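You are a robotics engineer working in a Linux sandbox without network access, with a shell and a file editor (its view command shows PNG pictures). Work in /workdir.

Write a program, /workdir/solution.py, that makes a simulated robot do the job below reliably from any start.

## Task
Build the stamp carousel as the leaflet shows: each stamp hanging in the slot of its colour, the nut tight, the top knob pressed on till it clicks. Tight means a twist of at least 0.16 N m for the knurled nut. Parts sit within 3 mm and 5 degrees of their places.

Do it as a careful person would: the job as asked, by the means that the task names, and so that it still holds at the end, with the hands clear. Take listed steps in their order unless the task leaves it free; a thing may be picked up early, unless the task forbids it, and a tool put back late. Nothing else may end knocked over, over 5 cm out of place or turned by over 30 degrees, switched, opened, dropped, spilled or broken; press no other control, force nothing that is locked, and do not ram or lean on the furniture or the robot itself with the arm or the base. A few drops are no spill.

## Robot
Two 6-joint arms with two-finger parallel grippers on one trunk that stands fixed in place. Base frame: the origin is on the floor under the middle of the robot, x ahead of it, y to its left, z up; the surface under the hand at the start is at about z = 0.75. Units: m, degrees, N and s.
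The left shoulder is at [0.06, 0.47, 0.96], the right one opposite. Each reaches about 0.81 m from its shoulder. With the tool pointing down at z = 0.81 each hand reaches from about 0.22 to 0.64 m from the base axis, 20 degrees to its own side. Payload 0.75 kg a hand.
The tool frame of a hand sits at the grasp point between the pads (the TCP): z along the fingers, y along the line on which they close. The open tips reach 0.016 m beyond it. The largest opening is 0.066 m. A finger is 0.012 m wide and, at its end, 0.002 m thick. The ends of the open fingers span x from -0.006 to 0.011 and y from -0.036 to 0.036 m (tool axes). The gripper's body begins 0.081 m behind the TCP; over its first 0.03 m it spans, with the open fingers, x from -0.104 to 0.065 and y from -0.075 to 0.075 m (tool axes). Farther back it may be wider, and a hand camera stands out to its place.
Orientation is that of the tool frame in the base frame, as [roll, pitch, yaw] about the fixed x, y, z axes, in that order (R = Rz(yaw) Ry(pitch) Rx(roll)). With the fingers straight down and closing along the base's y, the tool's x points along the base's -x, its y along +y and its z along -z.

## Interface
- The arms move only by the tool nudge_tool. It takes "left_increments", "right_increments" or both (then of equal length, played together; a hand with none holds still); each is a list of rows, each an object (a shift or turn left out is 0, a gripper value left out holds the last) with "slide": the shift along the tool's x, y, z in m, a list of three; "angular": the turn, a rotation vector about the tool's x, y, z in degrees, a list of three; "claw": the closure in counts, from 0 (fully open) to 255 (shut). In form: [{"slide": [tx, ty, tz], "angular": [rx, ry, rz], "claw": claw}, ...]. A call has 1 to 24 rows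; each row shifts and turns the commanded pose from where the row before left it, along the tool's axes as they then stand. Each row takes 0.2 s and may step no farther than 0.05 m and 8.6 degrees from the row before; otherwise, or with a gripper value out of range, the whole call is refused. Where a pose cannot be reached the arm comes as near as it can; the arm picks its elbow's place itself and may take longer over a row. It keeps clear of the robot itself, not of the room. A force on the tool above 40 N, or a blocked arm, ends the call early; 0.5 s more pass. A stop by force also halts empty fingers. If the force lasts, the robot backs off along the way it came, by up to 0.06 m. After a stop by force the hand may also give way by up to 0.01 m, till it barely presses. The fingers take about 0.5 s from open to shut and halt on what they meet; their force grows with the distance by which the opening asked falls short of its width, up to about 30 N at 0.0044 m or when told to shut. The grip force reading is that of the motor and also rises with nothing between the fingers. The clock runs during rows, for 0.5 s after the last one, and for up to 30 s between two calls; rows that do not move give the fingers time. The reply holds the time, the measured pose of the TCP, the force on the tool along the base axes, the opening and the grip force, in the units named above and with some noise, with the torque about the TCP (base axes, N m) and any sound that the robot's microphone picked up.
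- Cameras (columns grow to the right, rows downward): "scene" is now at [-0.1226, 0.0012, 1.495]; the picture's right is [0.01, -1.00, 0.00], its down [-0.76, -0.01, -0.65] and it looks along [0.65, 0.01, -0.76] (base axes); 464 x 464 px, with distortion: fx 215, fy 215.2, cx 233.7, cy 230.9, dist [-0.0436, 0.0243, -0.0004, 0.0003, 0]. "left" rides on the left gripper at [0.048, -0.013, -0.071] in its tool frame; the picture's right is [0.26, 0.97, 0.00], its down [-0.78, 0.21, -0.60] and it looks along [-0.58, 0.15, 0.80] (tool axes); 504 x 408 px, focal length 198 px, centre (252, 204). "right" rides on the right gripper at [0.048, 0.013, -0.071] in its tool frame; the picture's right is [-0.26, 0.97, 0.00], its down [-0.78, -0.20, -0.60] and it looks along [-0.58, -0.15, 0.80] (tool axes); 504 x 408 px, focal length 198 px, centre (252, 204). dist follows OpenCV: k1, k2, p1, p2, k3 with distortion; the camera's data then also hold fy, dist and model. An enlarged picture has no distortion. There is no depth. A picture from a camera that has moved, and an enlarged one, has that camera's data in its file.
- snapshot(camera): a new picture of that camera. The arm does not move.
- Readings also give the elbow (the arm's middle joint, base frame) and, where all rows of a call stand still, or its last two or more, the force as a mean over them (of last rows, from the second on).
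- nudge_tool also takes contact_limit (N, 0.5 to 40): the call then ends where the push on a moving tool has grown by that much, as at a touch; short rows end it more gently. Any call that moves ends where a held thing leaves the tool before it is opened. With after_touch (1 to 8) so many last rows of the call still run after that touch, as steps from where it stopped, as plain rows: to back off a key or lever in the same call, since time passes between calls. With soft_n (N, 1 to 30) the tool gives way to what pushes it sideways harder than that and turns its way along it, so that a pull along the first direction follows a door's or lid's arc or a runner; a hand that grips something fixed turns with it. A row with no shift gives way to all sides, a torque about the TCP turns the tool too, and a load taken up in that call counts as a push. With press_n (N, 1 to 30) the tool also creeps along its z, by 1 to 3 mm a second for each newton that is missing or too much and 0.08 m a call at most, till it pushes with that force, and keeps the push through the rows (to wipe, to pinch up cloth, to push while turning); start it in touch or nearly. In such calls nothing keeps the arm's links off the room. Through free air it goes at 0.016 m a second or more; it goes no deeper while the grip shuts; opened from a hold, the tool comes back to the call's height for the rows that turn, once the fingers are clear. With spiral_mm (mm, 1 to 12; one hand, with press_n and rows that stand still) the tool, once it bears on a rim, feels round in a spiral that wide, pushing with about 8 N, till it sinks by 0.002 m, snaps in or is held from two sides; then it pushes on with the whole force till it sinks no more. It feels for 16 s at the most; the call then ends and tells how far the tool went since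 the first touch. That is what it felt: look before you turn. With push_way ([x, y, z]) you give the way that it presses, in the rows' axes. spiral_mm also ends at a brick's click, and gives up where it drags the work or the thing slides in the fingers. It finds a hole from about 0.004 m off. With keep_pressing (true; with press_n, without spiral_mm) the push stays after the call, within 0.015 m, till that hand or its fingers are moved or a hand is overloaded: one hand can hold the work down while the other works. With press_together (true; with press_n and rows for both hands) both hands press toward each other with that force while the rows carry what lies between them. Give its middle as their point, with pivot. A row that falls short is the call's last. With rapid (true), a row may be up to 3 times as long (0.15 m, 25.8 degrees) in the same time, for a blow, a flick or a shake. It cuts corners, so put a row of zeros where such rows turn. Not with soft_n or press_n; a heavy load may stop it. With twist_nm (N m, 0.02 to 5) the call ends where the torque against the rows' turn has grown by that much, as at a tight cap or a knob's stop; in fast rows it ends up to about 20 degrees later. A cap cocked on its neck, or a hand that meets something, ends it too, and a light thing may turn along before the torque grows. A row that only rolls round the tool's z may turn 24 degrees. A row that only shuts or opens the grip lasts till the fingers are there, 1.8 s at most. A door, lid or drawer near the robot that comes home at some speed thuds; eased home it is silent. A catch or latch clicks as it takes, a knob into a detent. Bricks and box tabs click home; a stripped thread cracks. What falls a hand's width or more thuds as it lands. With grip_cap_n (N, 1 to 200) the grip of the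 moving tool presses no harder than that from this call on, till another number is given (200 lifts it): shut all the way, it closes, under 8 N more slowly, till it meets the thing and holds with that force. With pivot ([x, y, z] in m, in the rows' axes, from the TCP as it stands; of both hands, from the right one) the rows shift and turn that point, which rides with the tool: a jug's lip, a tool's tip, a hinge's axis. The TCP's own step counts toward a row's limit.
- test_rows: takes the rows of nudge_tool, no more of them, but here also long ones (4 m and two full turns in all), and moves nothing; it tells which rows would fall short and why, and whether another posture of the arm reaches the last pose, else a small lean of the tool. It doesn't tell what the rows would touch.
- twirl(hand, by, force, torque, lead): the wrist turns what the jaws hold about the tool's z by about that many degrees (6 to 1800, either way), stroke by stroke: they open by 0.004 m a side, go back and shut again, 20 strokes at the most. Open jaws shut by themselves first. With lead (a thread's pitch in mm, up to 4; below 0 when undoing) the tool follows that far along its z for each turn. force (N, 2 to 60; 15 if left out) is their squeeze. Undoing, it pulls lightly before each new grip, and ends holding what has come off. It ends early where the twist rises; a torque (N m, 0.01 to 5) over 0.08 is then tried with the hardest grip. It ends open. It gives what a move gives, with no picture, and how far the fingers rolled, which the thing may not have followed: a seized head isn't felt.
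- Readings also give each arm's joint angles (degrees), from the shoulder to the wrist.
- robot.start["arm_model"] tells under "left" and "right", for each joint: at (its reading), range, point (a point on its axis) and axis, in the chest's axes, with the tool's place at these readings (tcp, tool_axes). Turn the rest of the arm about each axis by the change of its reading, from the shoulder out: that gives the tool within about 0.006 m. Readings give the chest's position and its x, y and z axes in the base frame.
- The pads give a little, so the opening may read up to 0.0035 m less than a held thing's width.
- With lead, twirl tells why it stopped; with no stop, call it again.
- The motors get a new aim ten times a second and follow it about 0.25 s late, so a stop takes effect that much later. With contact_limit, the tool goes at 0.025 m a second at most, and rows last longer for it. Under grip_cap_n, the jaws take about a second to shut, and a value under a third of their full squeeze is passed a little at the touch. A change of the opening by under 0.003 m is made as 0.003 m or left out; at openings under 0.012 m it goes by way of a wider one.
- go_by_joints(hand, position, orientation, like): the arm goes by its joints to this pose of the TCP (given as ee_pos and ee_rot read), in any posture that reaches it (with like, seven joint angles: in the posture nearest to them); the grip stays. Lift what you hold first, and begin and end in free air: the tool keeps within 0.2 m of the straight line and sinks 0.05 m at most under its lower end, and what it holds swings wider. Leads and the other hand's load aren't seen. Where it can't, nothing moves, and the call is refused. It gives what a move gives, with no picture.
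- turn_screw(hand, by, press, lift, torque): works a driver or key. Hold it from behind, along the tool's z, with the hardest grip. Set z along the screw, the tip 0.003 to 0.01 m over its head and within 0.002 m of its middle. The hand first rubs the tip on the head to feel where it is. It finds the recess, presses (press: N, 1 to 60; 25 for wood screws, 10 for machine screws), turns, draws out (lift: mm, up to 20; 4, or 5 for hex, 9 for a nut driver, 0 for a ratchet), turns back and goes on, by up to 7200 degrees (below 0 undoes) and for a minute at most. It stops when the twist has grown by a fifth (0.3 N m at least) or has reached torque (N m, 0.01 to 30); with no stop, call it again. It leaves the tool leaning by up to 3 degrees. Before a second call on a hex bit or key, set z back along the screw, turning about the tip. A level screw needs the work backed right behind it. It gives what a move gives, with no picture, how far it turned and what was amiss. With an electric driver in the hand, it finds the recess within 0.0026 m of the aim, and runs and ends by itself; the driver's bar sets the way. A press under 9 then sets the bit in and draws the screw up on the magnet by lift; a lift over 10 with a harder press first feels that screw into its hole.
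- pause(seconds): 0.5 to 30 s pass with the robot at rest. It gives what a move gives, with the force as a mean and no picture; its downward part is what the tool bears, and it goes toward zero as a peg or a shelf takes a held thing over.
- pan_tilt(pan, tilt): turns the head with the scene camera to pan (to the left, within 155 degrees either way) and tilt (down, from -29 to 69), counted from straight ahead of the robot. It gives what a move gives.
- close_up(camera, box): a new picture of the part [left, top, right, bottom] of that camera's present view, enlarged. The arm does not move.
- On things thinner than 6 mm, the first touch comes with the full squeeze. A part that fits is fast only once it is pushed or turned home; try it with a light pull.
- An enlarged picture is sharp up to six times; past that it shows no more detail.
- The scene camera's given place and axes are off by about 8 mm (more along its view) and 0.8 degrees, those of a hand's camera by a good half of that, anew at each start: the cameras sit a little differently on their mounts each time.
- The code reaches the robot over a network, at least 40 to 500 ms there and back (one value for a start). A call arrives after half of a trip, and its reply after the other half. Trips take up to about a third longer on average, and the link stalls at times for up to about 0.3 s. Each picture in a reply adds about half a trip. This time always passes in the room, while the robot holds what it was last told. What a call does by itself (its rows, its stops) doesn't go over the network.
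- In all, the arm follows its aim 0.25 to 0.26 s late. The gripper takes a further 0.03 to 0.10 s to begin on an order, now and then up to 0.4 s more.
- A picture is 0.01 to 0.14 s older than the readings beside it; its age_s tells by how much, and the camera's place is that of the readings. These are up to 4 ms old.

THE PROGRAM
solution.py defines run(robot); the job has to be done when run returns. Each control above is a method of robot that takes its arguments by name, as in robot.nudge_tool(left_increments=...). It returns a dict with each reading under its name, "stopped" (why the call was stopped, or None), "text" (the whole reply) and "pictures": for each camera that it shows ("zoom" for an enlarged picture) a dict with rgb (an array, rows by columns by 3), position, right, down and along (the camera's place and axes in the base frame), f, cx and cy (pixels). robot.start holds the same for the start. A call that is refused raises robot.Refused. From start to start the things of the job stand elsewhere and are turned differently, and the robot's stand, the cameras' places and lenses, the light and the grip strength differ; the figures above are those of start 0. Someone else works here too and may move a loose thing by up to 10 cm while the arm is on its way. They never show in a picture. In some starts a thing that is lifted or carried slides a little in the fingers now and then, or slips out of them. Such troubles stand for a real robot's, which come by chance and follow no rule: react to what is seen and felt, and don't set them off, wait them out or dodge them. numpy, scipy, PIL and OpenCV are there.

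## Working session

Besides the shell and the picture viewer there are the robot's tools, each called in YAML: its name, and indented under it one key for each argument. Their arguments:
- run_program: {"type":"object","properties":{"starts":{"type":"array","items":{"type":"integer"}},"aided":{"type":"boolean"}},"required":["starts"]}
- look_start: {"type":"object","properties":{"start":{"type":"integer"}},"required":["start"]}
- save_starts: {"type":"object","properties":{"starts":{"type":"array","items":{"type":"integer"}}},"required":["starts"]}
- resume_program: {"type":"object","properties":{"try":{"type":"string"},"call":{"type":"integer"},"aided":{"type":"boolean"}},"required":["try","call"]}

Start 0 reads:
clock: 0.0
left_ee_pos: [0.3519, 0.0377, 1.0154]
left_ee_rot: [179.2, -0.6, 179.9]
left_ft_force: [0.0, 0.9, -0.4]
left_torque: [-0.01, -0.05, -0.01]
left_width: 0.0661
left_finger_force: 0.0
left_joint angles: [56.0, 37.4, 0.0, 42.4, 0.1, 101.2, 55.8]
left_elbow: [0.1891, 0.2799, 1.162]
right_ee_pos: [0.3563, -0.273, 0.9964]
right_ee_rot: [-179.8, -0.5, -180.0]
right_ft_force: [-0.2, 0.3, -0.3]
right_torque: [-0.07, 0.04, 0.03]
right_width: 0.0661
right_finger_force: 0.1
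right_joint angles: [33.6, 1.0, 0.0, 101.1, 0.1, 78.5, 33.5]
right_elbow: [0.114, -0.4341, 1.2591]
chest position: [0.0, -0.0001, 0.9599]
chest axes: [[1.0, -0.0002, 0.0], [0.0002, 1.0, 0.0], [0.0, 0.0, 1.0]]
head pan, tilt: [0.8, 49.3]
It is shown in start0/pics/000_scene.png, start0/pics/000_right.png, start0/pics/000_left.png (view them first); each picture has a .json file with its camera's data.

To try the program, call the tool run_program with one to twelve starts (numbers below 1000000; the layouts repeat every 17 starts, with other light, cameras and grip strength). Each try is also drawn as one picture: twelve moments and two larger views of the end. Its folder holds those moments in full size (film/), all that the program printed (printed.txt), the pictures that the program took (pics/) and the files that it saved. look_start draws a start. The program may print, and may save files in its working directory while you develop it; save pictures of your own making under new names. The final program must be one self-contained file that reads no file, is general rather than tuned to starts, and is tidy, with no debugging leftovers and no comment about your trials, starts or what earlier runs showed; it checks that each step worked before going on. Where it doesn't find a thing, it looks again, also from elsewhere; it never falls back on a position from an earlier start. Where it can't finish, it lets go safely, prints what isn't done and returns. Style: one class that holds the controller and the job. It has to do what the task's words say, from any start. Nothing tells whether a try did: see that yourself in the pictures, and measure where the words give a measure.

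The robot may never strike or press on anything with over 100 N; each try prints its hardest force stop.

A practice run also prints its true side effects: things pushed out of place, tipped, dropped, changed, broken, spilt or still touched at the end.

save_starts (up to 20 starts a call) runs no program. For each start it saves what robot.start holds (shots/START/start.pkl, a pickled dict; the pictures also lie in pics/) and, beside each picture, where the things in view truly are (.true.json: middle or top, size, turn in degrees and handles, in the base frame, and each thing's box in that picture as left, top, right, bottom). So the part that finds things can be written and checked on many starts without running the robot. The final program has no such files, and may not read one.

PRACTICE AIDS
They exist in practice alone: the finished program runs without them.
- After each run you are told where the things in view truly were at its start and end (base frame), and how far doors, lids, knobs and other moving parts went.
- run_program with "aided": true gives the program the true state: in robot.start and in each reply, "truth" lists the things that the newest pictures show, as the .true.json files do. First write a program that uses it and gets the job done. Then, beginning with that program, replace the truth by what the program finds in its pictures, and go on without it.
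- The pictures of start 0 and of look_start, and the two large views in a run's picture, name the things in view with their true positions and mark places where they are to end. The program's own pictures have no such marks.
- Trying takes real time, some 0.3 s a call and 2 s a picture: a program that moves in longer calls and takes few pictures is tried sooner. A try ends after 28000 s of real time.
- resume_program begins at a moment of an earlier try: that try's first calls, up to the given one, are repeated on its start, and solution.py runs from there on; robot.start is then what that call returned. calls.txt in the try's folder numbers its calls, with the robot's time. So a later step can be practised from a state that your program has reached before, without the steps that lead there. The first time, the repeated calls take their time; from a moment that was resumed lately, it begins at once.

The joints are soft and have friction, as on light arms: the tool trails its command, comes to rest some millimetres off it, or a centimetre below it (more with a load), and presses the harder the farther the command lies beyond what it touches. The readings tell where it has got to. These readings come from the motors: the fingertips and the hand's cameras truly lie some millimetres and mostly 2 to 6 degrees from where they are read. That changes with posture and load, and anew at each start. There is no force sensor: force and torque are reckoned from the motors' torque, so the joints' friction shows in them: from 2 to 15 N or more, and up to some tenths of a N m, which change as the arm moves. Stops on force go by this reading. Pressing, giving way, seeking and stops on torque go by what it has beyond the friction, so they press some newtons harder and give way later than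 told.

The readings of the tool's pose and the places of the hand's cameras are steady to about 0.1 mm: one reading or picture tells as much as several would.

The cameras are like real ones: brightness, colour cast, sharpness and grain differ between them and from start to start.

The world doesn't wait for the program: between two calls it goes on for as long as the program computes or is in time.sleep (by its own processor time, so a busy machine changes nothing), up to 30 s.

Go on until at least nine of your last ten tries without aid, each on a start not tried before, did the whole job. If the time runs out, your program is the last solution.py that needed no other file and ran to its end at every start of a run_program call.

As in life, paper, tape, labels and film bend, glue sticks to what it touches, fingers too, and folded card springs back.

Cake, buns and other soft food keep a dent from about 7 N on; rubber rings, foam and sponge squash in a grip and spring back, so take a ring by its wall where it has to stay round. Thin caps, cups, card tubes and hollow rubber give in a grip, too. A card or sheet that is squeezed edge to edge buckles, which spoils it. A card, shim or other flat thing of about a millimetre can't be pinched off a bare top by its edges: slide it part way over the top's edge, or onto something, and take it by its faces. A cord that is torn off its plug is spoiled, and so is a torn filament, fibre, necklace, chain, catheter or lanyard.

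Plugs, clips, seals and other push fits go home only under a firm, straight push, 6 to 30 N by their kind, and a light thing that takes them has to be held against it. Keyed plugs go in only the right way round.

```bash
cd /workdir; ls -laR . | head -50; cat start0/pics/*.json; nproc; free -g; python3 -c "import cv2, scipy, numpy; print(cv2.__version__, scipy.__version__, numpy.__version__)"
```

```text
.:
total 16
drwxr-xr-x  4 agent agent 4096 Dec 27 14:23 .
drwxr-xr-x 22 root  root  4096 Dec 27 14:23 ..
drwxr-xr-x  2 agent agent 4096 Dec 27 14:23 pics
drwxr-xr-x  3 agent agent 4096 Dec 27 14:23 start0

./pics:
total 8
drwxr-xr-x 2 agent agent 4096 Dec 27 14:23 .
drwxr-xr-x 4 agent agent 4096 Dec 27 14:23 ..

./start0:
total 12
drwxr-xr-x 3 agent agent 4096 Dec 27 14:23 .
drwxr-xr-x 4 agent agent 4096 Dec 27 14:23 ..
drwxr-xr-x 2 agent agent 4096 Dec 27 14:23 pics

./start0/pics:
total 864
drwxr-xr-x 2 agent agent   4096 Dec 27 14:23 .
drwxr-xr-x 3 agent agent   4096 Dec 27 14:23 ..
-rw-r--r-- 1 agent agent    197 Jan  1  1970 000_left.json
-rw-r--r-- 1 agent agent 279426 Jan  1  1970 000_left.png
-rw-r--r-- 1 agent agent    200 Jan  1  1970 000_right.json
-rw-r--r-- 1 agent agent 273517 Jan  1  1970 000_right.png
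-rw-r--r-- 1 agent agent    277 Jan  1  1970 000_scene.json
-rw-r--r-- 1 agent agent 305311 Jan  1  1970 000_scene.png
{"position": [0.3045, 0.0241, 1.0864], "right": [-0.2551, 0.9668, 0.0144], "down": [0.781, 0.1972, 0.5926], "along": [0.5701, 0.1624, -0.8054], "f": 197.6, "cx": 252.0, "cy": 204.0, "age_s": 0.114}{"position": [0.3082, -0.2597, 1.0682], "right": [0.2548, 0.967, -0.0068], "down": [0.7806, -0.2015, 0.5916], "along": [0.5708, -0.1562, -0.8062], "f": 197.6, "cx": 252.0, "cy": 204.0, "age_s": 0.113}{"position": [-0.1226, 0.0012, 1.495], "right": [0.0141, -0.9999, 0.0], "down": [-0.7586, -0.0107, -0.6514], "along": [0.6514, 0.0092, -0.7587], "f": 215.0, "cx": 233.7, "cy": 230.9, "fy": 215.2, "dist": [-0.0436, 0.0243, -0.0004, 0.0003, 0], "model": "radial", "age_s": 0.087}2
               total        used        free      shared  buff/cache   available
Mem:               3           0           3           0           0           3
Swap:              0           0           0
4.12.0 1.16.1 2.3.5
```

View /workdir/start0/pics/000_scene.png

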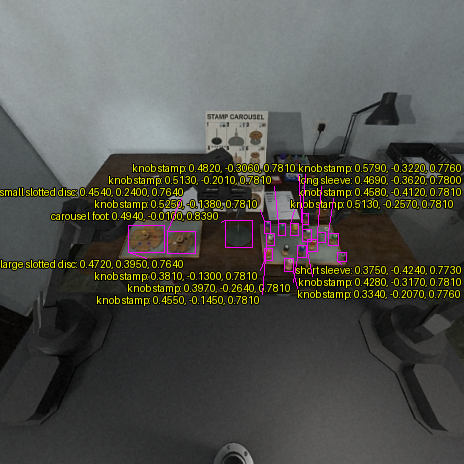

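View /workdir/start0/pics/000_right.png

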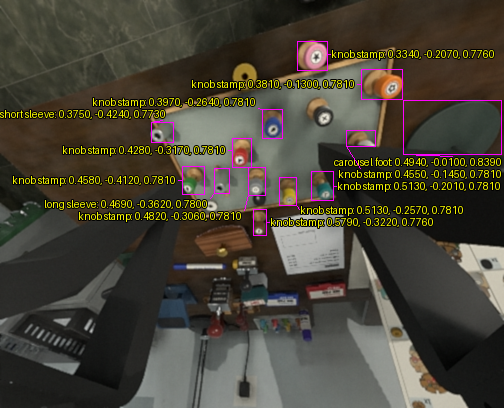

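View /workdir/start0/pics/000_left.png

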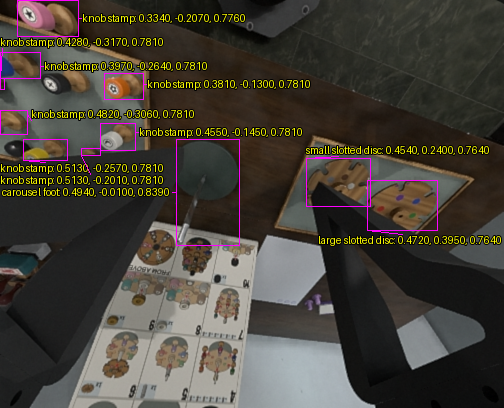

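```bash
cd /workdir; cat > solution.py <<'EOF'
import numpy as np
from PIL import Image
def run(robot):
    print(robot.start.keys())
    for k,v in robot.start.items():
        if k!='pictures': print(k, v)
    def z(name, cam, box):
        r=robot.close_up(camera=cam, box=box)
        p=r['pictures']['zoom']
        print(name, p['rgb'].shape, {k:v for k,v in p.items() if k!='rgb'})
        Image.fromarray(p['rgb']).save(name+'.png')
    z('leaf','scene',[195,100,280,185])
    z('leaf2','scene',[195,130,280,215])
    z('discs','scene',[120,195,205,280])
    z('foot','scene',[200,180,280,260])
    z('tray','scene',[250,180,360,290])
    z('all','scene',[100,100,380,300])
EOF
```

```text
(no output)
```

run_program:
  starts: [0]
  aided: true

```text
start 0: the program ran to its end; ended at 2 s after 6 calls; force stops 0; side effects: none; picture: runs/001_start0/film.png
truly, at the start (base frame, m): carousel foot middle [0.494, -0.01, 0.839], turned -68.0 degrees; short sleeve middle [0.375, -0.424, 0.773], turned 49.0 degrees; large slotted disc middle [0.472, 0.395, 0.764], turned -88.0 degrees; knob stamp middle [0.428, -0.317, 0.781], turned -70.0 degrees; knob stamp middle [0.381, -0.13, 0.781], turned -174.0 degrees; knob stamp middle [0.513, -0.257, 0.781], turned -16.0 degrees; knob stamp middle [0.458, -0.412, 0.781], turned 74.0 degrees; knob stamp middle [0.397, -0.264, 0.781], turned -150.0 degrees; knob stamp middle [0.525, -0.138, 0.781], turned 23.0 degrees; long sleeve middle [0.469, -0.362, 0.78], turned 140.0 degrees; small slotted disc middle [0.454, 0.24, 0.764], turned -2.0 degrees; knob stamp middle [0.334, -0.207, 0.776], turned -102.0 degrees; knob stamp middle [0.513, -0.201, 0.781], turned -53.0 degrees; knob stamp middle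 [0.455, -0.145, 0.781], turned -16.0 degrees; knob stamp middle [0.579, -0.322, 0.776], turned 66.0 degrees; knob stamp middle [0.482, -0.306, 0.781], turned 147.0 degrees
truly, at the end (base frame, m): carousel foot middle [0.494, -0.01, 0.839], turned -68.0 degrees; short sleeve middle [0.375, -0.424, 0.773], turned 49.0 degrees; large slotted disc middle [0.472, 0.395, 0.764], turned -88.0 degrees; knob stamp middle [0.428, -0.317, 0.781], turned -70.0 degrees; knob stamp middle [0.381, -0.13, 0.781], turned -174.0 degrees; knob stamp middle [0.513, -0.257, 0.781], turned -16.0 degrees; knob stamp middle [0.458, -0.412, 0.781], turned 74.0 degrees; knob stamp middle [0.397, -0.264, 0.781], turned -150.0 degrees; knob stamp middle [0.525, -0.138, 0.781], turned 23.0 degrees; long sleeve middle [0.469, -0.362, 0.78], turned 140.0 degrees; small slotted disc middle [0.454, 0.24, 0.764], turned -2.0 degrees; knob stamp middle [0.334, -0.207, 0.776], turned -102.0 degrees; knob stamp middle [0.513, -0.201, 0.781], turned -53.0 degrees; knob stamp middle [0.455, -0.145, 0.781], turned -16.0 degrees; knob stamp middle [0.579, -0.322, 0.776], turned 66.0 degrees; knob stamp middle [0.482, -0.306, 0.781], turned 147.0 degrees
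[False, False, False, False, False, False, False], 'tcp': [0.3517, 0.0377, 0.0555], 'tool_axes': [[-1.0, 0.0017, 0.0097], [0.0018, 0.9999, 0.0137], [-0.0097, 0.0137, -0.9999]]}, 'right': {'at': [33.57, 0.99, 0.0, 101.1, 0.14, 78.52, 33.47], 'range': [[-175.0, 175.0], [-104.0, 70.0], [0.0, 0.0], [2.0, 178.0], [-175.0, 175.0], [-105.0, 126.0], [-175.0, 175.0]], 'point': [[0.06, -0.47, -0.048], [0.06, -0.47, 0.0], [0.06, -0.47, 0.0], [0.1139, -0.4342, 0.2989], [0.2769, -0.3261, 0.2571], [0.3583, -0.272, 0.2361], [0.3573, -0.2724, 0.1314]], 'axis': [[0.0, 0.0, 1.0], [-0.553, 0.8332, 0.0], [0.0, 0.0, 0.0], [-0.553, 0.8332, 0.0], [0.8147, 0.5408, -0.2093], [-0.5526, 0.8335, 0.0024], [-0.0101, -0.0039, -0.9999]], 'slides': [False, False, False, False, False, False, False], 'tcp': [0.3564, -0.2728, 0.0364], 'tool_axes': [[-1.0, -0.0006, 0.0093], [-0.0006, 1.0, -0.0039], [-0.0093, -0.0039, -0.9999]]}}
leaf (464, 464, 3) {'position': array([-1.226e-01,  1.200e-03,  1.495e+00]), 'right': array([ 0.0143, -0.9999,  0.    ]), 'down': array([-0.7586, -0.0109, -0.6514]), 'along': array([ 0.6514,  0.0093, -0.7587]), 'f': 1151.8, 'cx': 211.4, 'cy': 709.7, 'age_s': 0.111}
leaf2 (464, 464, 3) {'position': array([-1.226e-01,  1.200e-03,  1.495e+00]), 'right': array([ 0.0143, -0.9999,  0.    ]), 'down': array([-0.7586, -0.0109, -0.6514]), 'along': array([ 0.6514,  0.0093, -0.7587]), 'f': 1161.8, 'cx': 211.3, 'cy': 549.7, 'age_s': 0.093}
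discs (464, 464, 3) {'position': array([-1.226e-01,  1.200e-03,  1.495e+00]), 'right': array([ 0.0143, -0.9999,  0.    ]), 'down': array([-0.7586, -0.0109, -0.6514]), 'along': array([ 0.6514,  0.0093, -0.7587]), 'f': 1155.1, 'cx': 618.4, 'cy': 195.7, 'age_s': 0.095}
foot (464, 464, 3) {'position': array([-1.226e-01,  1.200e-03,  1.495e+00]), 'right': array([ 0.0143, -0.9999,  0.    ]), 'down': array([-0.7586, -0.0109, -0.6514]), 'along': array([ 0.6514,  0.0093, -0.7587]), 'f': 1242.3, 'cx': 195.4, 'cy': 295.1, 'age_s': 0.12}
tray (464, 464, 3) {'position': array([-1.226e-01,  1.200e-03,  1.495e+00]), 'right': array([ 0.0143, -0.9999,  0.    ]), 'down': array([-0.7586, -0.0109, -0.6514]), 'along': array([ 0.6514,  0.0093, -0.7587]), 'f': 892.3, 'cx': -67.7, 'cy': 214.3, 'age_s': 0.116}
all (464, 464, 3) {'position': array([-1.226e-01,  1.200e-03,  1.495e+00]), 'right': array([ 0.0143, -0.9999,  0.    ]), 'down': array([-0.7586, -0.0109, -0.6514]), 'along': array([ 0.6514,  0.0093, -0.7587]), 'f': 349.7, 'cx': 221.6, 'cy': 283.1, 'age_s': 0.098}
```

save_starts:
  starts: [0,1,2,3,4,5,6,7,8,9,10,11,12,13,14,15,16]

```text
shots/0: start.pkl, pics/000_scene.true.json, pics/000_right.true.json, pics/000_left.true.json
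shots/1: start.pkl, pics/000_scene.true.json, pics/000_right.true.json, pics/000_left.true.json
shots/2: start.pkl, pics/000_scene.true.json, pics/000_right.true.json, pics/000_left.true.json
shots/3: start.pkl, pics/000_scene.true.json, pics/000_right.true.json, pics/000_left.true.json
shots/4: start.pkl, pics/000_scene.true.json, pics/000_right.true.json, pics/000_left.true.json
shots/5: start.pkl, pics/000_scene.true.json, pics/000_right.true.json, pics/000_left.true.json
shots/6: start.pkl, pics/000_scene.true.json, pics/000_right.true.json, pics/000_left.true.json
shots/7: start.pkl, pics/000_scene.true.json, pics/000_right.true.json, pics/000_left.true.json
shots/8: start.pkl, pics/000_scene.true.json, pics/000_right.true.json, pics/000_left.true.json
shots/9: start.pkl, pics/000_scene.true.json, pics/000_right.true.json, pics/000_left.true.json
shots/10: start.pkl, pics/000_scene.true.json, pics/000_right.true.json, pics/000_left.true.json
shots/11: start.pkl, pics/000_scene.true.json, pics/000_right.true.json, pics/000_left.true.json
shots/12: start.pkl, pics/000_scene.true.json, pics/000_right.true.json, pics/000_left.true.json
shots/13: start.pkl, pics/000_scene.true.json, pics/000_right.true.json, pics/000_left.true.json
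shots/14: start.pkl, pics/000_scene.true.json, pics/000_right.true.json, pics/000_left.true.json
shots/15: start.pkl, pics/000_scene.true.json, pics/000_right.true.json, pics/000_left.true.json
shots/16: start.pkl, pics/000_scene.true.json, pics/000_right.true.json, pics/000_left.true.json
```

```bash
cd /workdir; ls -R runs/001_start0 | head -50; cat runs/001_start0/printed.txt; cat shots/0/pics/000_scene.true.json; cat runs/001_start0/calls.txt
```

```text
runs/001_start0:
all.png
calls.txt
discs.png
film
film.png
foot.png
leaf.png
leaf2.png
pics
printed.txt
solution.py
tray.png

runs/001_start0/film:
00_0s.png
01_0s.png
02_0s.png
03_0s.png
04_0s.png
05_0s.png
06_2s.png
07_2s.png
08_2s.png
09_2s.png
10_2s.png
11_2s.png

runs/001_start0/pics:
000_left.json
000_left.png
000_right.json
000_right.png
000_scene.json
000_scene.png
001_zoom.json
001_zoom.png
002_zoom.json
002_zoom.png
003_zoom.json
003_zoom.png
004_zoom.json
004_zoom.png
005_zoom.json
005_zoom.png
006_zoom.json
006_zoom.png
dict_keys(['stopped', 'text', 'clock', 'left_ee_pos', 'left_ee_rot', 'left_ft_force', 'left_torque', 'left_width', 'left_finger_force', 'left_joint angles', 'left_elbow', 'right_ee_pos', 'right_ee_rot', 'right_ft_force', 'right_torque', 'right_width', 'right_finger_force', 'right_joint angles', 'right_elbow', 'chest position', 'chest axes', 'head pan, tilt', 'truth', 'pictures', 'arm_model'])
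stopped None
text clock: 0.0
left_ee_pos: [0.3519, 0.0377, 1.0154]
left_ee_rot: [179.2, -0.6, 179.9]
left_ft_force: [0.0, 0.9, -0.4]
left_torque: [-0.01, -0.05, -0.01]
left_width: 0.0661
left_finger_force: 0.0
left_joint angles: [56.0, 37.4, 0.0, 42.4, 0.1, 101.2, 55.8]
left_elbow: [0.1891, 0.2799, 1.162]
right_ee_pos: [0.3563, -0.273, 0.9964]
right_ee_rot: [-179.8, -0.5, -180.0]
right_ft_force: [-0.2, 0.3, -0.3]
right_torque: [-0.07, 0.04, 0.03]
right_width: 0.0661
right_finger_force: 0.1
right_joint angles: [33.6, 1.0, 0.0, 101.1, 0.1, 78.5, 33.5]
right_elbow: [0.114, -0.4341, 1.2591]
chest position: [0.0, -0.0001, 0.9599]
chest axes: [[1.0, -0.0002, 0.0], [0.0002, 1.0, 0.0], [0.0, 0.0, 1.0]]
head pan, tilt: [0.8, 49.3]
clock 0.0
left_ee_pos [0.3519, 0.0377, 1.0154]
left_ee_rot [179.2, -0.6, 179.9]
left_ft_force [0.0, 0.9, -0.4]
left_torque [-0.01, -0.05, -0.01]
left_width 0.0661
left_finger_force 0.0
left_joint angles [56.0, 37.4, 0.0, 42.4, 0.1, 101.2, 55.8]
left_elbow [0.1891, 0.2799, 1.162]
right_ee_pos [0.3563, -0.273, 0.9964]
right_ee_rot [-179.8, -0.5, -180.0]
right_ft_force [-0.2, 0.3, -0.3]
right_torque [-0.07, 0.04, 0.03]
right_width 0.0661
right_finger_force 0.1
right_joint angles [33.6, 1.0, 0.0, 101.1, 0.1, 78.5, 33.5]
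right_elbow [0.114, -0.4341, 1.2591]
chest position [0.0, -0.0001, 0.9599]
chest axes [[1.0, -0.0002, 0.0], [0.0002, 1.0, 0.0], [0.0, 0.0, 1.0]]
head pan, tilt [0.8, 49.3]
truth [{'name': 'carousel foot', 'centre': [0.494, -0.01, 0.839], 'size': [0.122, 0.122, 0.178], 'yaw': -68.0, 'tilt': 0, 'foot_top_z': [0.75, 0.928]}, {'name': 'short sleeve', 'centre': [0.375, -0.424, 0.773], 'size': [0.018, 0.018, 0.037], 'yaw': 49.0, 'tilt': 0, 'foot_top_z': [0.755, 0.792]}, {'name': 'large slotted disc', 'centre': [0.472, 0.395, 0.764], 'size': [0.149, 0.152, 0.019], 'yaw': -88.0, 'tilt': 0, 'foot_top_z': [0.755, 0.774]}, {'name': 'knob stamp', 'centre': [0.428, -0.317, 0.781], 'size': [0.028, 0.028, 0.052], 'yaw': -70.0, 'tilt': 0, 'foot_top_z': [0.755, 0.807]}, {'name': 'knob stamp', 'centre': [0.381, -0.13, 0.781], 'size': [0.028, 0.028, 0.052], 'yaw': -174.0, 'tilt': 0, 'foot_top_z': [0.755, 0.807]}, {'name': 'knob stamp', 'centre': [0.513, -0.257, 0.781], 'size': [0.028, 0.028, 0.052], 'yaw': -16.0, 'tilt': 0, 'foot_top_z': [0.755, 0.807]}, {'name': 'knob stamp', 'centre': [0.458, -0.412, 0.781], 'size': [0.028, 0.028, 0.052], 'yaw': 74.0, 'tilt': 0, 'foot_top_z': [0.755, 0.807]}, {'name': 'knob stamp', 'centre': [0.397, -0.264, 0.781], 'size': [0.028, 0.028, 0.052], 'yaw': -150.0, 'tilt': 0, 'foot_top_z': [0.755, 0.807]}, {'name': 'knob stamp', 'centre': [0.525, -0.138, 0.781], 'size': [0.028, 0.028, 0.052], 'yaw': 23.0, 'tilt': 0, 'foot_top_z': [0.755, 0.807]}, {'name': 'long sleeve', 'centre': [0.469, -0.362, 0.78], 'size': [0.018, 0.018, 0.051], 'yaw': 140.0, 'tilt': 0, 'foot_top_z': [0.755, 0.806]}, {'name': 'small slotted disc', 'centre': [0.454, 0.24, 0.764], 'size': [0.119, 0.121, 0.019], 'yaw': -2.0, 'tilt': 0, 'foot_top_z': [0.755, 0.774]}, {'name': 'knob stamp', 'centre':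 [0.334, -0.207, 0.776], 'size': [0.028, 0.028, 0.052], 'yaw': -102.0, 'tilt': 0, 'foot_top_z': [0.75, 0.802]}, {'name': 'knob stamp', 'centre': [0.513, -0.201, 0.781], 'size': [0.028, 0.028, 0.052], 'yaw': -53.0, 'tilt': 0, 'foot_top_z': [0.755, 0.807]}, {'name': 'knob stamp', 'centre': [0.455, -0.145, 0.781], 'size': [0.028, 0.028, 0.052], 'yaw': -16.0, 'tilt': 0, 'foot_top_z': [0.755, 0.807]}, {'name': 'knob stamp', 'centre': [0.579, -0.322, 0.776], 'size': [0.028, 0.028, 0.052], 'yaw': 66.0, 'tilt': 0, 'foot_top_z': [0.75, 0.802]}, {'name': 'knob stamp', 'centre': [0.482, -0.306, 0.781], 'size': [0.028, 0.028, 0.052], 'yaw': 147.0, 'tilt': 0, 'foot_top_z': [0.755, 0.807]}]
arm_model {'left': {'at': [55.98, 37.43, 0.0, 42.36, 0.06, 101.2, 55.84], 'range': [[-175.0, 175.0], [-104.0, 70.0], [0.0, 0.0], [2.0, 178.0], [-175.0, 175.0], [-105.0, 126.0], [-175.0, 175.0]], 'point': [[0.06, 0.47, -0.0481], [0.06, 0.47, 0.0], [0.06, 0.47, 0.0], [0.1885, 0.2797, 0.202], [0.2986, 0.1165, 0.2375], [0.3537, 0.035, 0.2552], [0.3526, 0.0364, 0.1505]], 'axis': [[0.0, 0.0, -1.0], [0.8288, 0.5595, 0.0], [0.0, 0.0, 0.0], [0.8288, 0.5595, 0.0], [-0.5507, 0.8157, -0.1773], [0.8289, 0.5594, -0.001], [0.0105, -0.0137, 0.9999]], 'slides': [False, False, False, False, False, False, False], 'tcp': [0.3517, 0.0377, 0.0555], 'tool_axes': [[-1.0, 0.0017, 0.0097], [0.0018, 0.9999, 0.0137], [-0.0097, 0.0137, -0.9999]]}, 'right': {'at': [33.57, 0.99, 0.0, 101.1, 0.14, 78.52, 33.47], 'range': [[-175.0, 175.0], [-104.0, 70.0], [0.0, 0.0], [2.0, 178.0], [-175.0, 175.0], [-105.0, 126.0], [-175.0, 175.0]], 'point': [[0.06, -0.47, -0.048], [0.06, -0.47, 0.0], [0.06, -0.47, 0.0], [0.1139, -0.4342, 0.2989], [0.2769, -0.3261, 0.2571], [0.3583, -0.272, 0.2361], [0.3573, -0.2724, 0.1314]], 'axis': [[0.0, 0.0, 1.0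], [-0.553, 0.8332, 0.0], [0.0, 0.0, 0.0], [-0.553, 0.8332, 0.0], [0.8147, 0.5408, -0.2093], [-0.5526, 0.8335, 0.0024], [-0.0101, -0.0039, -0.9999]], 'slides': [False, False, False, False, False, False, False], 'tcp': [0.3564, -0.2728, 0.0364], 'tool_axes': [[-1.0, -0.0006, 0.0093], [-0.0006, 1.0, -0.0039], [-0.0093, -0.0039, -0.9999]]}}
leaf (464, 464, 3) {'position': array([-1.226e-01,  1.200e-03,  1.495e+00]), 'right': array([ 0.0143, -0.9999,  0.    ]), 'down': array([-0.7586, -0.0109, -0.6514]), 'along': array([ 0.6514,  0.0093, -0.7587]), 'f': 1151.8, 'cx': 211.4, 'cy': 709.7, 'age_s': 0.111}
leaf2 (464, 464, 3) {'position': array([-1.226e-01,  1.200e-03,  1.495e+00]), 'right': array([ 0.0143, -0.9999,  0.    ]), 'down': array([-0.7586, -0.0109, -0.6514]), 'along': array([ 0.6514,  0.0093, -0.7587]), 'f': 1161.8, 'cx': 211.3, 'cy': 549.7, 'age_s': 0.093}
discs (464, 464, 3) {'position': array([-1.226e-01,  1.200e-03,  1.495e+00]), 'right': array([ 0.0143, -0.9999,  0.    ]), 'down': array([-0.7586, -0.0109, -0.6514]), 'along': array([ 0.6514,  0.0093, -0.7587]), 'f': 1155.1, 'cx': 618.4, 'cy': 195.7, 'age_s': 0.095}
foot (464, 464, 3) {'position': array([-1.226e-01,  1.200e-03,  1.495e+00]), 'right': array([ 0.0143, -0.9999,  0.    ]), 'down': array([-0.7586, -0.0109, -0.6514]), 'along': array([ 0.6514,  0.0093, -0.7587]), 'f': 1242.3, 'cx': 195.4, 'cy': 295.1, 'age_s': 0.12}
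tray (464, 464, 3) {'position': array([-1.226e-01,  1.200e-03,  1.495e+00]), 'right': array([ 0.0143, -0.9999,  0.    ]), 'down': array([-0.7586, -0.0109, -0.6514]), 'along': array([ 0.6514,  0.0093, -0.7587]), 'f': 892.3, 'cx': -67.7, 'cy': 214.3, 'age_s': 0.116}
all (464, 464, 3) {'position': array([-1.226e-01,  1.200e-03,  1.495e+00]), 'right': array([ 0.0143, -0.9999,  0.    ]), 'down': array([-0.7586, -0.0109, -0.6514]), 'along': array([ 0.6514,  0.0093, -0.7587]), 'f': 349.7, 'cx': 221.6, 'cy': 283.1, 'age_s': 0.098}
{"time_s": 0.0, "things": [{"name": "carousel foot", "centre": [0.494, -0.01, 0.839], "size": [0.122, 0.122, 0.178], "yaw": -68.0, "tilt": 0, "foot_top_z": [0.75, 0.928], "box": [225, 220, 252, 247]}, {"name": "short sleeve", "centre": [0.375, -0.424, 0.773], "size": [0.018, 0.018, 0.037], "yaw": 49.0, "tilt": 0, "foot_top_z": [0.755, 0.792], "box": [337, 252, 346, 261]}, {"name": "large slotted disc", "centre": [0.472, 0.395, 0.764], "size": [0.149, 0.152, 0.019], "yaw": -88.0, "tilt": 0, "foot_top_z": [0.755, 0.774], "box": [128, 225, 164, 252]}, {"name": "knob stamp", "centre": [0.428, -0.317, 0.781], "size": [0.028, 0.028, 0.052], "yaw": -70.0, "tilt": 0, "foot_top_z": [0.755, 0.807], "box": [307, 239, 317, 251]}, {"name": "knob stamp", "centre": [0.381, -0.13, 0.781], "size": [0.028, 0.028, 0.052], "yaw": -174.0, "tilt": 0, "foot_top_z": [0.755, 0.807], "box": [264, 248, 272, 260]}, {"name": "knob stamp", "centre": [0.513, -0.257, 0.781], "size": [0.028, 0.028, 0.052], "yaw": -16.0, "tilt": 0, "foot_top_z": [0.755, 0.807], "box": [290, 223, 298, 235]}, {"name": "knob stamp", "centre": [0.458, -0.412, 0.781], "size": [0.028, 0.028, 0.052], "yaw": 74.0, "tilt": 0, "foot_top_z": [0.755, 0.807], "box": [328, 233, 338, 245]}, {"name": "knob stamp", "centre":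 [0.397, -0.264, 0.781], "size": [0.028, 0.028, 0.052], "yaw": -150.0, "tilt": 0, "foot_top_z": [0.755, 0.807], "box": [297, 245, 306, 257]}, {"name": "knob stamp", "centre": [0.525, -0.138, 0.781], "size": [0.028, 0.028, 0.052], "yaw": 23.0, "tilt": 0, "foot_top_z": [0.755, 0.807], "box": [264, 221, 270, 233]}, {"name": "long sleeve", "centre": [0.469, -0.362, 0.78], "size": [0.018, 0.018, 0.051], "yaw": 140.0, "tilt": 0, "foot_top_z": [0.755, 0.806], "box": [317, 232, 325, 242]}, {"name": "small slotted disc", "centre": [0.454, 0.24, 0.764], "size": [0.119, 0.121, 0.019], "yaw": -2.0, "tilt": 0, "foot_top_z": [0.755, 0.774], "box": [167, 231, 195, 253]}, {"name": "knob stamp", "centre": [0.334, -0.207, 0.776], "size": [0.028, 0.028, 0.052], "yaw": -102.0, "tilt": 0, "foot_top_z": [0.75, 0.802], "box": [284, 258, 293, 271]}, {"name": "knob stamp", "centre": [0.513, -0.201, 0.781], "size": [0.028, 0.028, 0.052], "yaw": -53.0, "tilt": 0, "foot_top_z": [0.755, 0.807], "box": [278, 223, 285, 235]}, {"name": "knob stamp", "centre": [0.455, -0.145, 0.781], "size": [0.028, 0.028, 0.052], "yaw": -16.0, "tilt": 0, "foot_top_z": [0.755, 0.807], "box": [266, 233, 274, 245]}, {"name": "knob stamp", "centre": [0.579, -0.322, 0.776], "size": [0.028, 0.028, 0.052], "yaw": 66.0, "tilt": 0, "foot_top_z": [0.75, 0.802], "box": [302, 213, 308, 224]}, {"name": "knob stamp", "centre": [0.482, -0.306, 0.781], "size": [0.028, 0.028, 0.052], "yaw": 147.0, "tilt": 0, "foot_top_z": [0.755, 0.807], "box": [302, 229, 311, 241]}]}1 0.1 s close_up
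2 0.4 s close_up
3 0.8 s close_up
4 1.2 s close_up
5 1.5 s close_up
6 1.9 s close_up
```

View /workdir/runs/001_start0/leaf.png

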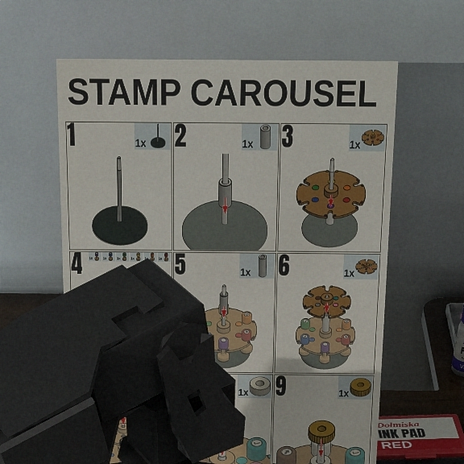

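View /workdir/runs/001_start0/film.png

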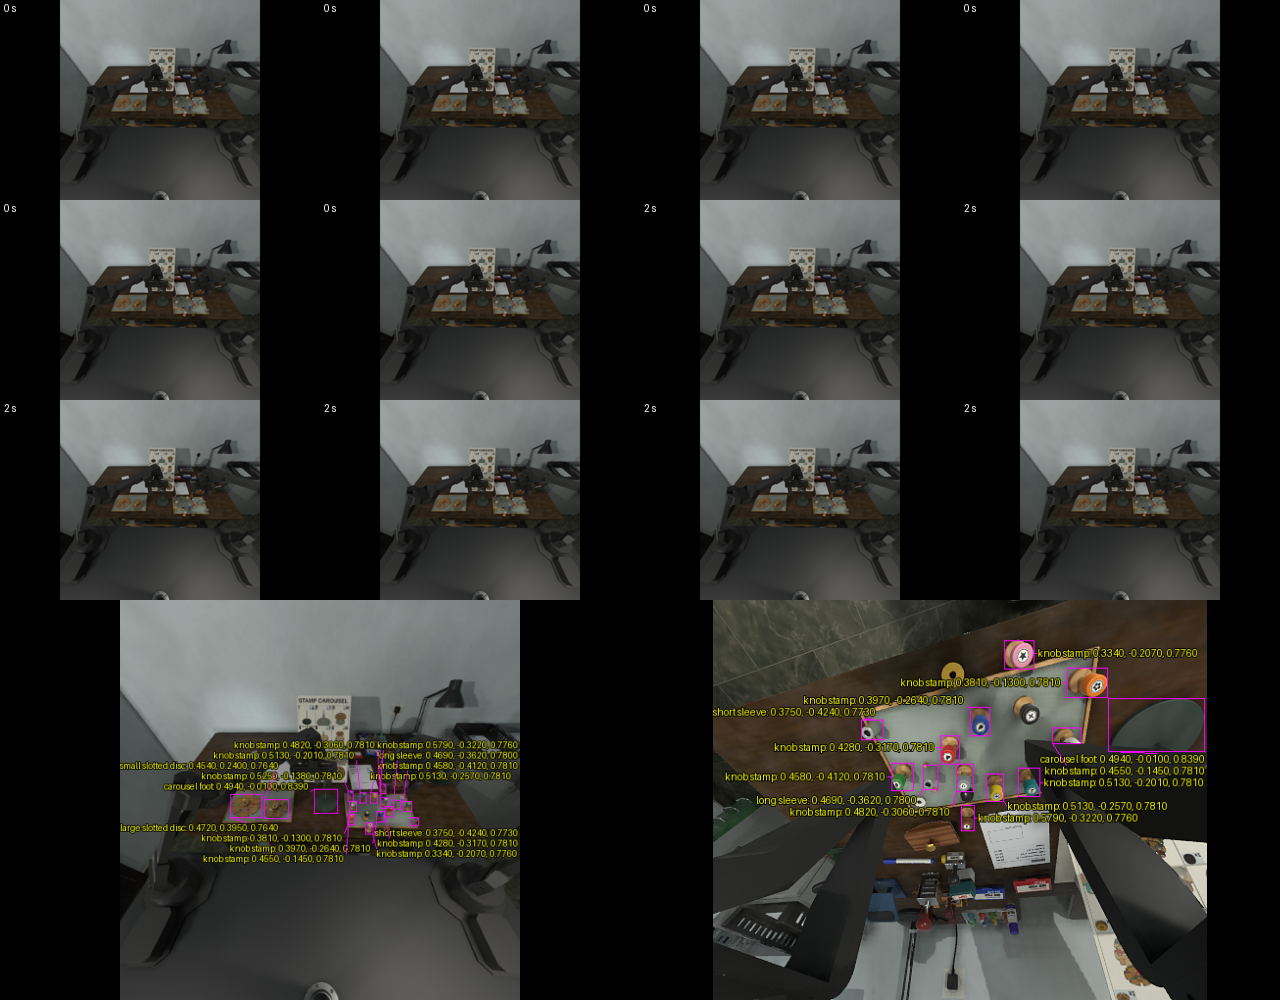

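View /workdir/runs/001_start0/tray.png

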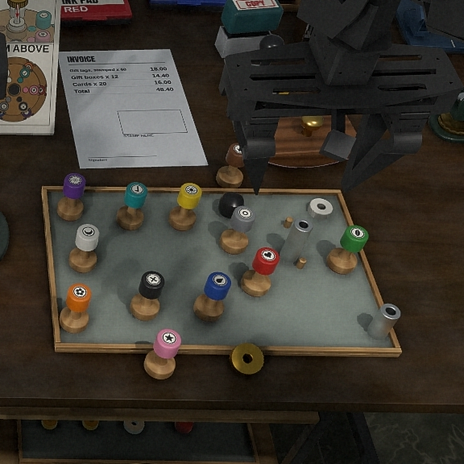

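View /workdir/runs/001_start0/discs.png

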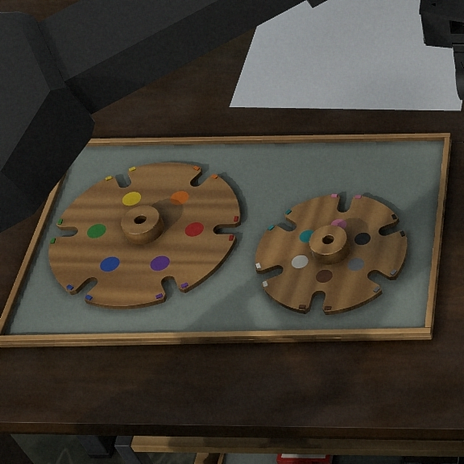

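View /workdir/runs/001_start0/foot.png

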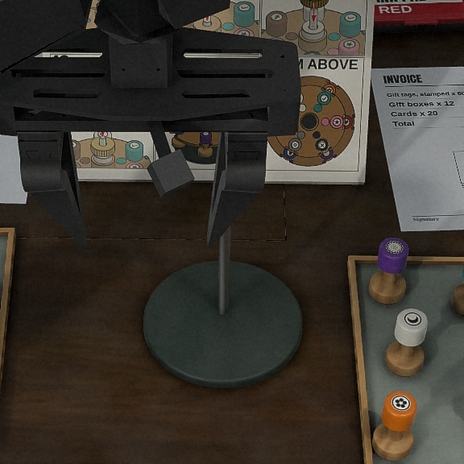

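```bash
cd /workdir; cat > solution.py <<'EOF'
import numpy as np
from PIL import Image
from scipy.spatial.transform import Rotation as Rot
def run(robot):
    def z(name, cam, box):
        r=robot.close_up(camera=cam, box=box)
        p=r['pictures']['zoom']
        print(name, p['rgb'].shape, {k:v for k,v in p.items() if k!='rgb'})
        Image.fromarray(p['rgb']).save(name+'.png')
    r=robot.nudge_tool(left_increments=[{'slide':[0.005,0.04,0]}]*12, right_increments=[{'slide':[0.005,-0.03,0]}]*12)
    print(r['text'], r.keys(), r['pictures'].keys())
    z('leaf','scene',[185,105,290,210])
    for i in range(4):
        for j in range(2):
            z('leaf%d%d'%(i,j),'scene',[203+j*28,118+i*22,243+j*28,158+i*22])
    z('discs','scene',[120,195,205,280])
    z('foot','scene',[200,180,280,260])
    z('tray','scene',[250,180,360,290])
    z('all','scene',[100,100,380,300])
EOF
```

```text
(no output)
```

run_program:
  starts: [0]
  aided: true

```text
start 0: the program ran to its end; ended at 7 s after 14 calls; force stops 0; side effects: none; picture: runs/003_start0/film.png
truly, at the start (base frame, m): carousel foot middle [0.494, -0.01, 0.839], turned -68.0 degrees; short sleeve middle [0.375, -0.424, 0.773], turned 49.0 degrees; large slotted disc middle [0.472, 0.395, 0.764], turned -88.0 degrees; knob stamp middle [0.428, -0.317, 0.781], turned -70.0 degrees; knob stamp middle [0.381, -0.13, 0.781], turned -174.0 degrees; knob stamp middle [0.513, -0.257, 0.781], turned -16.0 degrees; knob stamp middle [0.458, -0.412, 0.781], turned 74.0 degrees; knob stamp middle [0.397, -0.264, 0.781], turned -150.0 degrees; knob stamp middle [0.525, -0.138, 0.781], turned 23.0 degrees; long sleeve middle [0.469, -0.362, 0.78], turned 140.0 degrees; small slotted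 disc middle [0.454, 0.24, 0.764], turned -2.0 degrees; knob stamp middle [0.334, -0.207, 0.776], turned -102.0 degrees; knob stamp middle [0.513, -0.201, 0.781], turned -53.0 degrees; knob stamp middle [0.455, -0.145, 0.781], turned -16.0 degrees; knob stamp middle [0.579, -0.322, 0.776], turned 66.0 degrees; knob stamp middle [0.482, -0.306, 0.781], turned 147.0 degrees
truly, at the end (base frame, m): carousel foot middle [0.494, -0.01, 0.839], turned -68.0 degrees; short sleeve middle [0.375, -0.424, 0.773], turned 49.0 degrees; large slotted disc middle [0.472, 0.395, 0.764], turned -88.0 degrees; knob stamp middle [0.428, -0.317, 0.781], turned -70.0 degrees; knob stamp middle [0.381, -0.13, 0.781], turned -174.0 degrees; knob stamp middle [0.513, -0.257, 0.781], turned -16.0 degrees; knob stamp middle [0.458, -0.412, 0.781], turned 74.0 degrees; knob stamp middle [0.397, -0.264, 0.781], turned -150.0 degrees; knob stamp middle [0.525, -0.138, 0.781], turned 23.0 degrees; long sleeve middle [0.469, -0.362, 0.78], turned 140.0 degrees; small slotted disc middle [0.454, 0.24, 0.764], turned -2.0 degrees; knob stamp middle [0.334, -0.207, 0.776], turned -102.0 degrees; knob stamp middle [0.513, -0.201, 0.781], turned -53.0 degrees; knob stamp middle [0.455, -0.145, 0.781], turned -16.0 degrees; knob stamp middle [0.579, -0.322, 0.776], turned 66.0 degrees; knob stamp middle [0.482, -0.306, 0.781], turned 147.0 degrees
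'along': array([ 0.6514,  0.0093, -0.7587]), 'f': 2464.3, 'cx': 355.8, 'cy': 1047.9, 'age_s': 0.113}
leaf11 (464, 464, 3) {'position': array([-1.226e-01,  1.200e-03,  1.495e+00]), 'right': array([ 0.0143, -0.9999,  0.    ]), 'down': array([-0.7586, -0.0109, -0.6514]), 'along': array([ 0.6514,  0.0093, -0.7587]), 'f': 2459.3, 'cx': 32.7, 'cy': 1046.7, 'age_s': 0.109}
leaf20 (464, 464, 3) {'position': array([-1.226e-01,  1.200e-03,  1.495e+00]), 'right': array([ 0.0143, -0.9999,  0.    ]), 'down': array([-0.7586, -0.0109, -0.6514]), 'along': array([ 0.6514,  0.0093, -0.7587]), 'f': 2479.6, 'cx': 356.0, 'cy': 797.5, 'age_s': 0.101}
leaf21 (464, 464, 3) {'position': array([-1.226e-01,  1.200e-03,  1.495e+00]), 'right': array([ 0.0143, -0.9999,  0.    ]), 'down': array([-0.7586, -0.0109, -0.6514]), 'along': array([ 0.6514,  0.0093, -0.7587]), 'f': 2479.6, 'cx': 31.6, 'cy': 797.5, 'age_s': 0.12}
leaf30 (464, 464, 3) {'position': array([-1.226e-01,  1.200e-03,  1.495e+00]), 'right': array([ 0.0143, -0.9999,  0.    ]), 'down': array([-0.7586, -0.0109, -0.6514]), 'along': array([ 0.6514,  0.0093, -0.7587]), 'f': 2489.9, 'cx': 356.1, 'cy': 543.8, 'age_s': 0.115}
leaf31 (464, 464, 3) {'position': array([-1.226e-01,  1.200e-03,  1.495e+00]), 'right': array([ 0.0143, -0.9999,  0.    ]), 'down': array([-0.7586, -0.0109, -0.6514]), 'along': array([ 0.6514,  0.0093, -0.7587]), 'f': 2484.7, 'cx': 31.6, 'cy': 543.2, 'age_s': 0.087}
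discs (464, 464, 3) {'position': array([-1.226e-01,  1.200e-03,  1.495e+00]), 'right': array([ 0.0143, -0.9999,  0.    ]), 'down': array([-0.7586, -0.0109, -0.6514]), 'along': array([ 0.6514,  0.0093, -0.7587]), 'f': 1155.1, 'cx': 618.4, 'cy': 195.7, 'age_s': 0.103}
foot (464, 464, 3) {'position': array([-1.226e-01,  1.200e-03,  1.495e+00]), 'right': array([ 0.0143, -0.9999,  0.    ]), 'down': array([-0.7586, -0.0109, -0.6514]), 'along': array([ 0.6514,  0.0093, -0.7587]), 'f': 1242.3, 'cx': 195.4, 'cy': 295.1, 'age_s': 0.112}
tray (464, 464, 3) {'position': array([-1.226e-01,  1.200e-03,  1.495e+00]), 'right': array([ 0.0143, -0.9999,  0.    ]), 'down': array([-0.7586, -0.0109, -0.6514]), 'along': array([ 0.6514,  0.0093, -0.7587]), 'f': 892.3, 'cx': -67.7, 'cy': 214.3, 'age_s': 0.094}
all (464, 464, 3) {'position': array([-1.226e-01,  1.200e-03,  1.495e+00]), 'right': array([ 0.0143, -0.9999,  0.    ]), 'down': array([-0.7586, -0.0109, -0.6514]), 'along': array([ 0.6514,  0.0093, -0.7587]), 'f': 349.7, 'cx': 221.6, 'cy': 283.1, 'age_s': 0.103}
```

```bash
cd /workdir; head -40 runs/003_start0/printed.txt | cut -c1-400; python3 -c "
from PIL import Image
im=Image.new('RGB',(928,928))
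for i in range(2):
  for j in range(2):
    im.paste(Image.open('runs/003_start0/leaf%d%d.png'%(i,j)),(464*j,464*i))
im.save('pics/a.png')
for i in range(2):
  for j in range(2):
    im.paste(Image.open('runs/003_start0/leaf%d%d.png'%(i+2,j)),(464*j,464*i))
im.save('pics/b.png')
"
```

```text
clock: 3.0
left_ee_pos: [0.2963, 0.5158, 1.0201]
left_ee_rot: [-179.8, -0.5, 179.7]
left_ft_force: [11.3, 2.1, 3.6]
left_torque: [0.08, -0.26, 0.01]
left_width: 0.0661
left_finger_force: 0.0
left_joint angles: [-11.1, -21.5, 0.0, 119.3, 0.1, 82.7, -11.4]
left_elbow: [0.007, 0.46, 1.2608]
right_ee_pos: [0.2922, -0.6279, 0.9937]
right_ee_rot: [179.1, -0.3, -179.9]
right_ft_force: [-8.9, 5.3, -4.3]
right_torque: [0.26, 0.22, -0.04]
right_width: 0.0661
right_finger_force: 0.0
right_joint angles: [-34.6, -12.6, 0.0, 116.6, 0.6, 76.9, -34.9]
right_elbow: [0.0541, -0.466, 1.266]
left joints allow a turn about the tool's z of: [160.0, -180.0]
right joints allow a turn about the tool's z of: [210.0, -140.0]
chest position: [0.0, -0.0001, 0.9599]
chest axes: [[1.0, 0.0, 0.0], [0.0, 1.0, 0.0], [0.0, 0.0, 1.0]]
head pan, tilt: [0.8, 49.3] dict_keys(['stopped', 'text', 'clock', 'left_ee_pos', 'left_ee_rot', 'left_ft_force', 'left_torque', 'left_width', 'left_finger_force', 'left_joint angles', 'left_elbow', 'right_ee_pos', 'right_ee_rot', 'right_ft_force', 'right_torque', 'right_width', 'right_finger_force', 'right_joint angles', 'right_elbow', "left joints allow a turn about the tool's z of", "right join
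leaf (464, 464, 3) {'position': array([-1.226e-01,  1.200e-03,  1.495e+00]), 'right': array([ 0.0143, -0.9999,  0.    ]), 'down': array([-0.7586, -0.0109, -0.6514]), 'along': array([ 0.6514,  0.0093, -0.7587]), 'f': 936.1, 'cx': 215.2, 'cy': 554.8, 'age_s': 0.117}
leaf00 (464, 464, 3) {'position': array([-1.226e-01,  1.200e-03,  1.495e+00]), 'right': array([ 0.0143, -0.9999,  0.    ]), 'down': array([-0.7586, -0.0109, -0.6514]), 'along': array([ 0.6514,  0.0093, -0.7587]), 'f': 2444.2, 'cx': 354.8, 'cy': 1295.5, 'age_s': 0.102}
leaf01 (464, 464, 3) {'position': array([-1.226e-01,  1.200e-03,  1.495e+00]), 'right': array([ 0.0143, -0.9999,  0.    ]), 'down': array([-0.7586, -0.0109, -0.6514]), 'along': array([ 0.6514,  0.0093, -0.7587]), 'f': 2444.2, 'cx': 33.4, 'cy': 1295.5, 'age_s': 0.118}
leaf10 (464, 464, 3) {'position': array([-1.226e-01,  1.200e-03,  1.495e+00]), 'right': array([ 0.0143, -0.9999,  0.    ]), 'down': array([-0.7586, -0.0109, -0.6514]), 'along': array([ 0.6514,  0.0093, -0.7587]), 'f': 2464.3, 'cx': 355.8, 'cy': 1047.9, 'age_s': 0.113}
leaf11 (464, 464, 3) {'position': array([-1.226e-01,  1.200e-03,  1.495e+00]), 'right': array([ 0.0143, -0.9999,  0.    ]), 'down': array([-0.7586, -0.0109, -0.6514]), 'along': array([ 0.6514,  0.0093, -0.7587]), 'f': 2459.3, 'cx': 32.7, 'cy': 1046.7, 'age_s': 0.109}
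leaf20 (464, 464, 3) {'position': array([-1.226e-01,  1.200e-03,  1.495e+00]), 'right': array([ 0.0143, -0.9999,  0.    ]), 'down': array([-0.7586, -0.0109, -0.6514]), 'along': array([ 0.6514,  0.0093, -0.7587]), 'f': 2479.6, 'cx': 356.0, 'cy': 797.5, 'age_s': 0.101}
leaf21 (464, 464, 3) {'position': array([-1.226e-01,  1.200e-03,  1.495e+00]), 'right': array([ 0.0143, -0.9999,  0.    ]), 'down': array([-0.7586, -0.0109, -0.6514]), 'along': array([ 0.6514,  0.0093, -0.7587]), 'f': 2479.6, 'cx': 31.6, 'cy': 797.5, 'age_s': 0.12}
leaf30 (464, 464, 3) {'position': array([-1.226e-01,  1.200e-03,  1.495e+00]), 'right': array([ 0.0143, -0.9999,  0.    ]), 'down': array([-0.7586, -0.0109, -0.6514]), 'along': array([ 0.6514,  0.0093, -0.7587]), 'f': 2489.9, 'cx': 356.1, 'cy': 543.8, 'age_s': 0.115}
leaf31 (464, 464, 3) {'position': array([-1.226e-01,  1.200e-03,  1.495e+00]), 'right': array([ 0.0143, -0.9999,  0.    ]), 'down': array([-0.7586, -0.0109, -0.6514]), 'along': array([ 0.6514,  0.0093, -0.7587]), 'f': 2484.7, 'cx': 31.6, 'cy': 543.2, 'age_s': 0.087}
discs (464, 464, 3) {'position': array([-1.226e-01,  1.200e-03,  1.495e+00]), 'right': array([ 0.0143, -0.9999,  0.    ]), 'down': array([-0.7586, -0.0109, -0.6514]), 'along': array([ 0.6514,  0.0093, -0.7587]), 'f': 1155.1, 'cx': 618.4, 'cy': 195.7, 'age_s': 0.103}
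foot (464, 464, 3) {'position': array([-1.226e-01,  1.200e-03,  1.495e+00]), 'right': array([ 0.0143, -0.9999,  0.    ]), 'down': array([-0.7586, -0.0109, -0.6514]), 'along': array([ 0.6514,  0.0093, -0.7587]), 'f': 1242.3, 'cx': 195.4, 'cy': 295.1, 'age_s': 0.112}
tray (464, 464, 3) {'position': array([-1.226e-01,  1.200e-03,  1.495e+00]), 'right': array([ 0.0143, -0.9999,  0.    ]), 'down': array([-0.7586, -0.0109, -0.6514]), 'along': array([ 0.6514,  0.0093, -0.7587]), 'f': 892.3, 'cx': -67.7, 'cy': 214.3, 'age_s': 0.094}
all (464, 464, 3) {'position': array([-1.226e-01,  1.200e-03,  1.495e+00]), 'right': array([ 0.0143, -0.9999,  0.    ]), 'down': array([-0.7586, -0.0109, -0.6514]), 'along': array([ 0.6514,  0.0093, -0.7587]), 'f': 349.7, 'cx': 221.6, 'cy': 283.1, 'age_s': 0.103}
```

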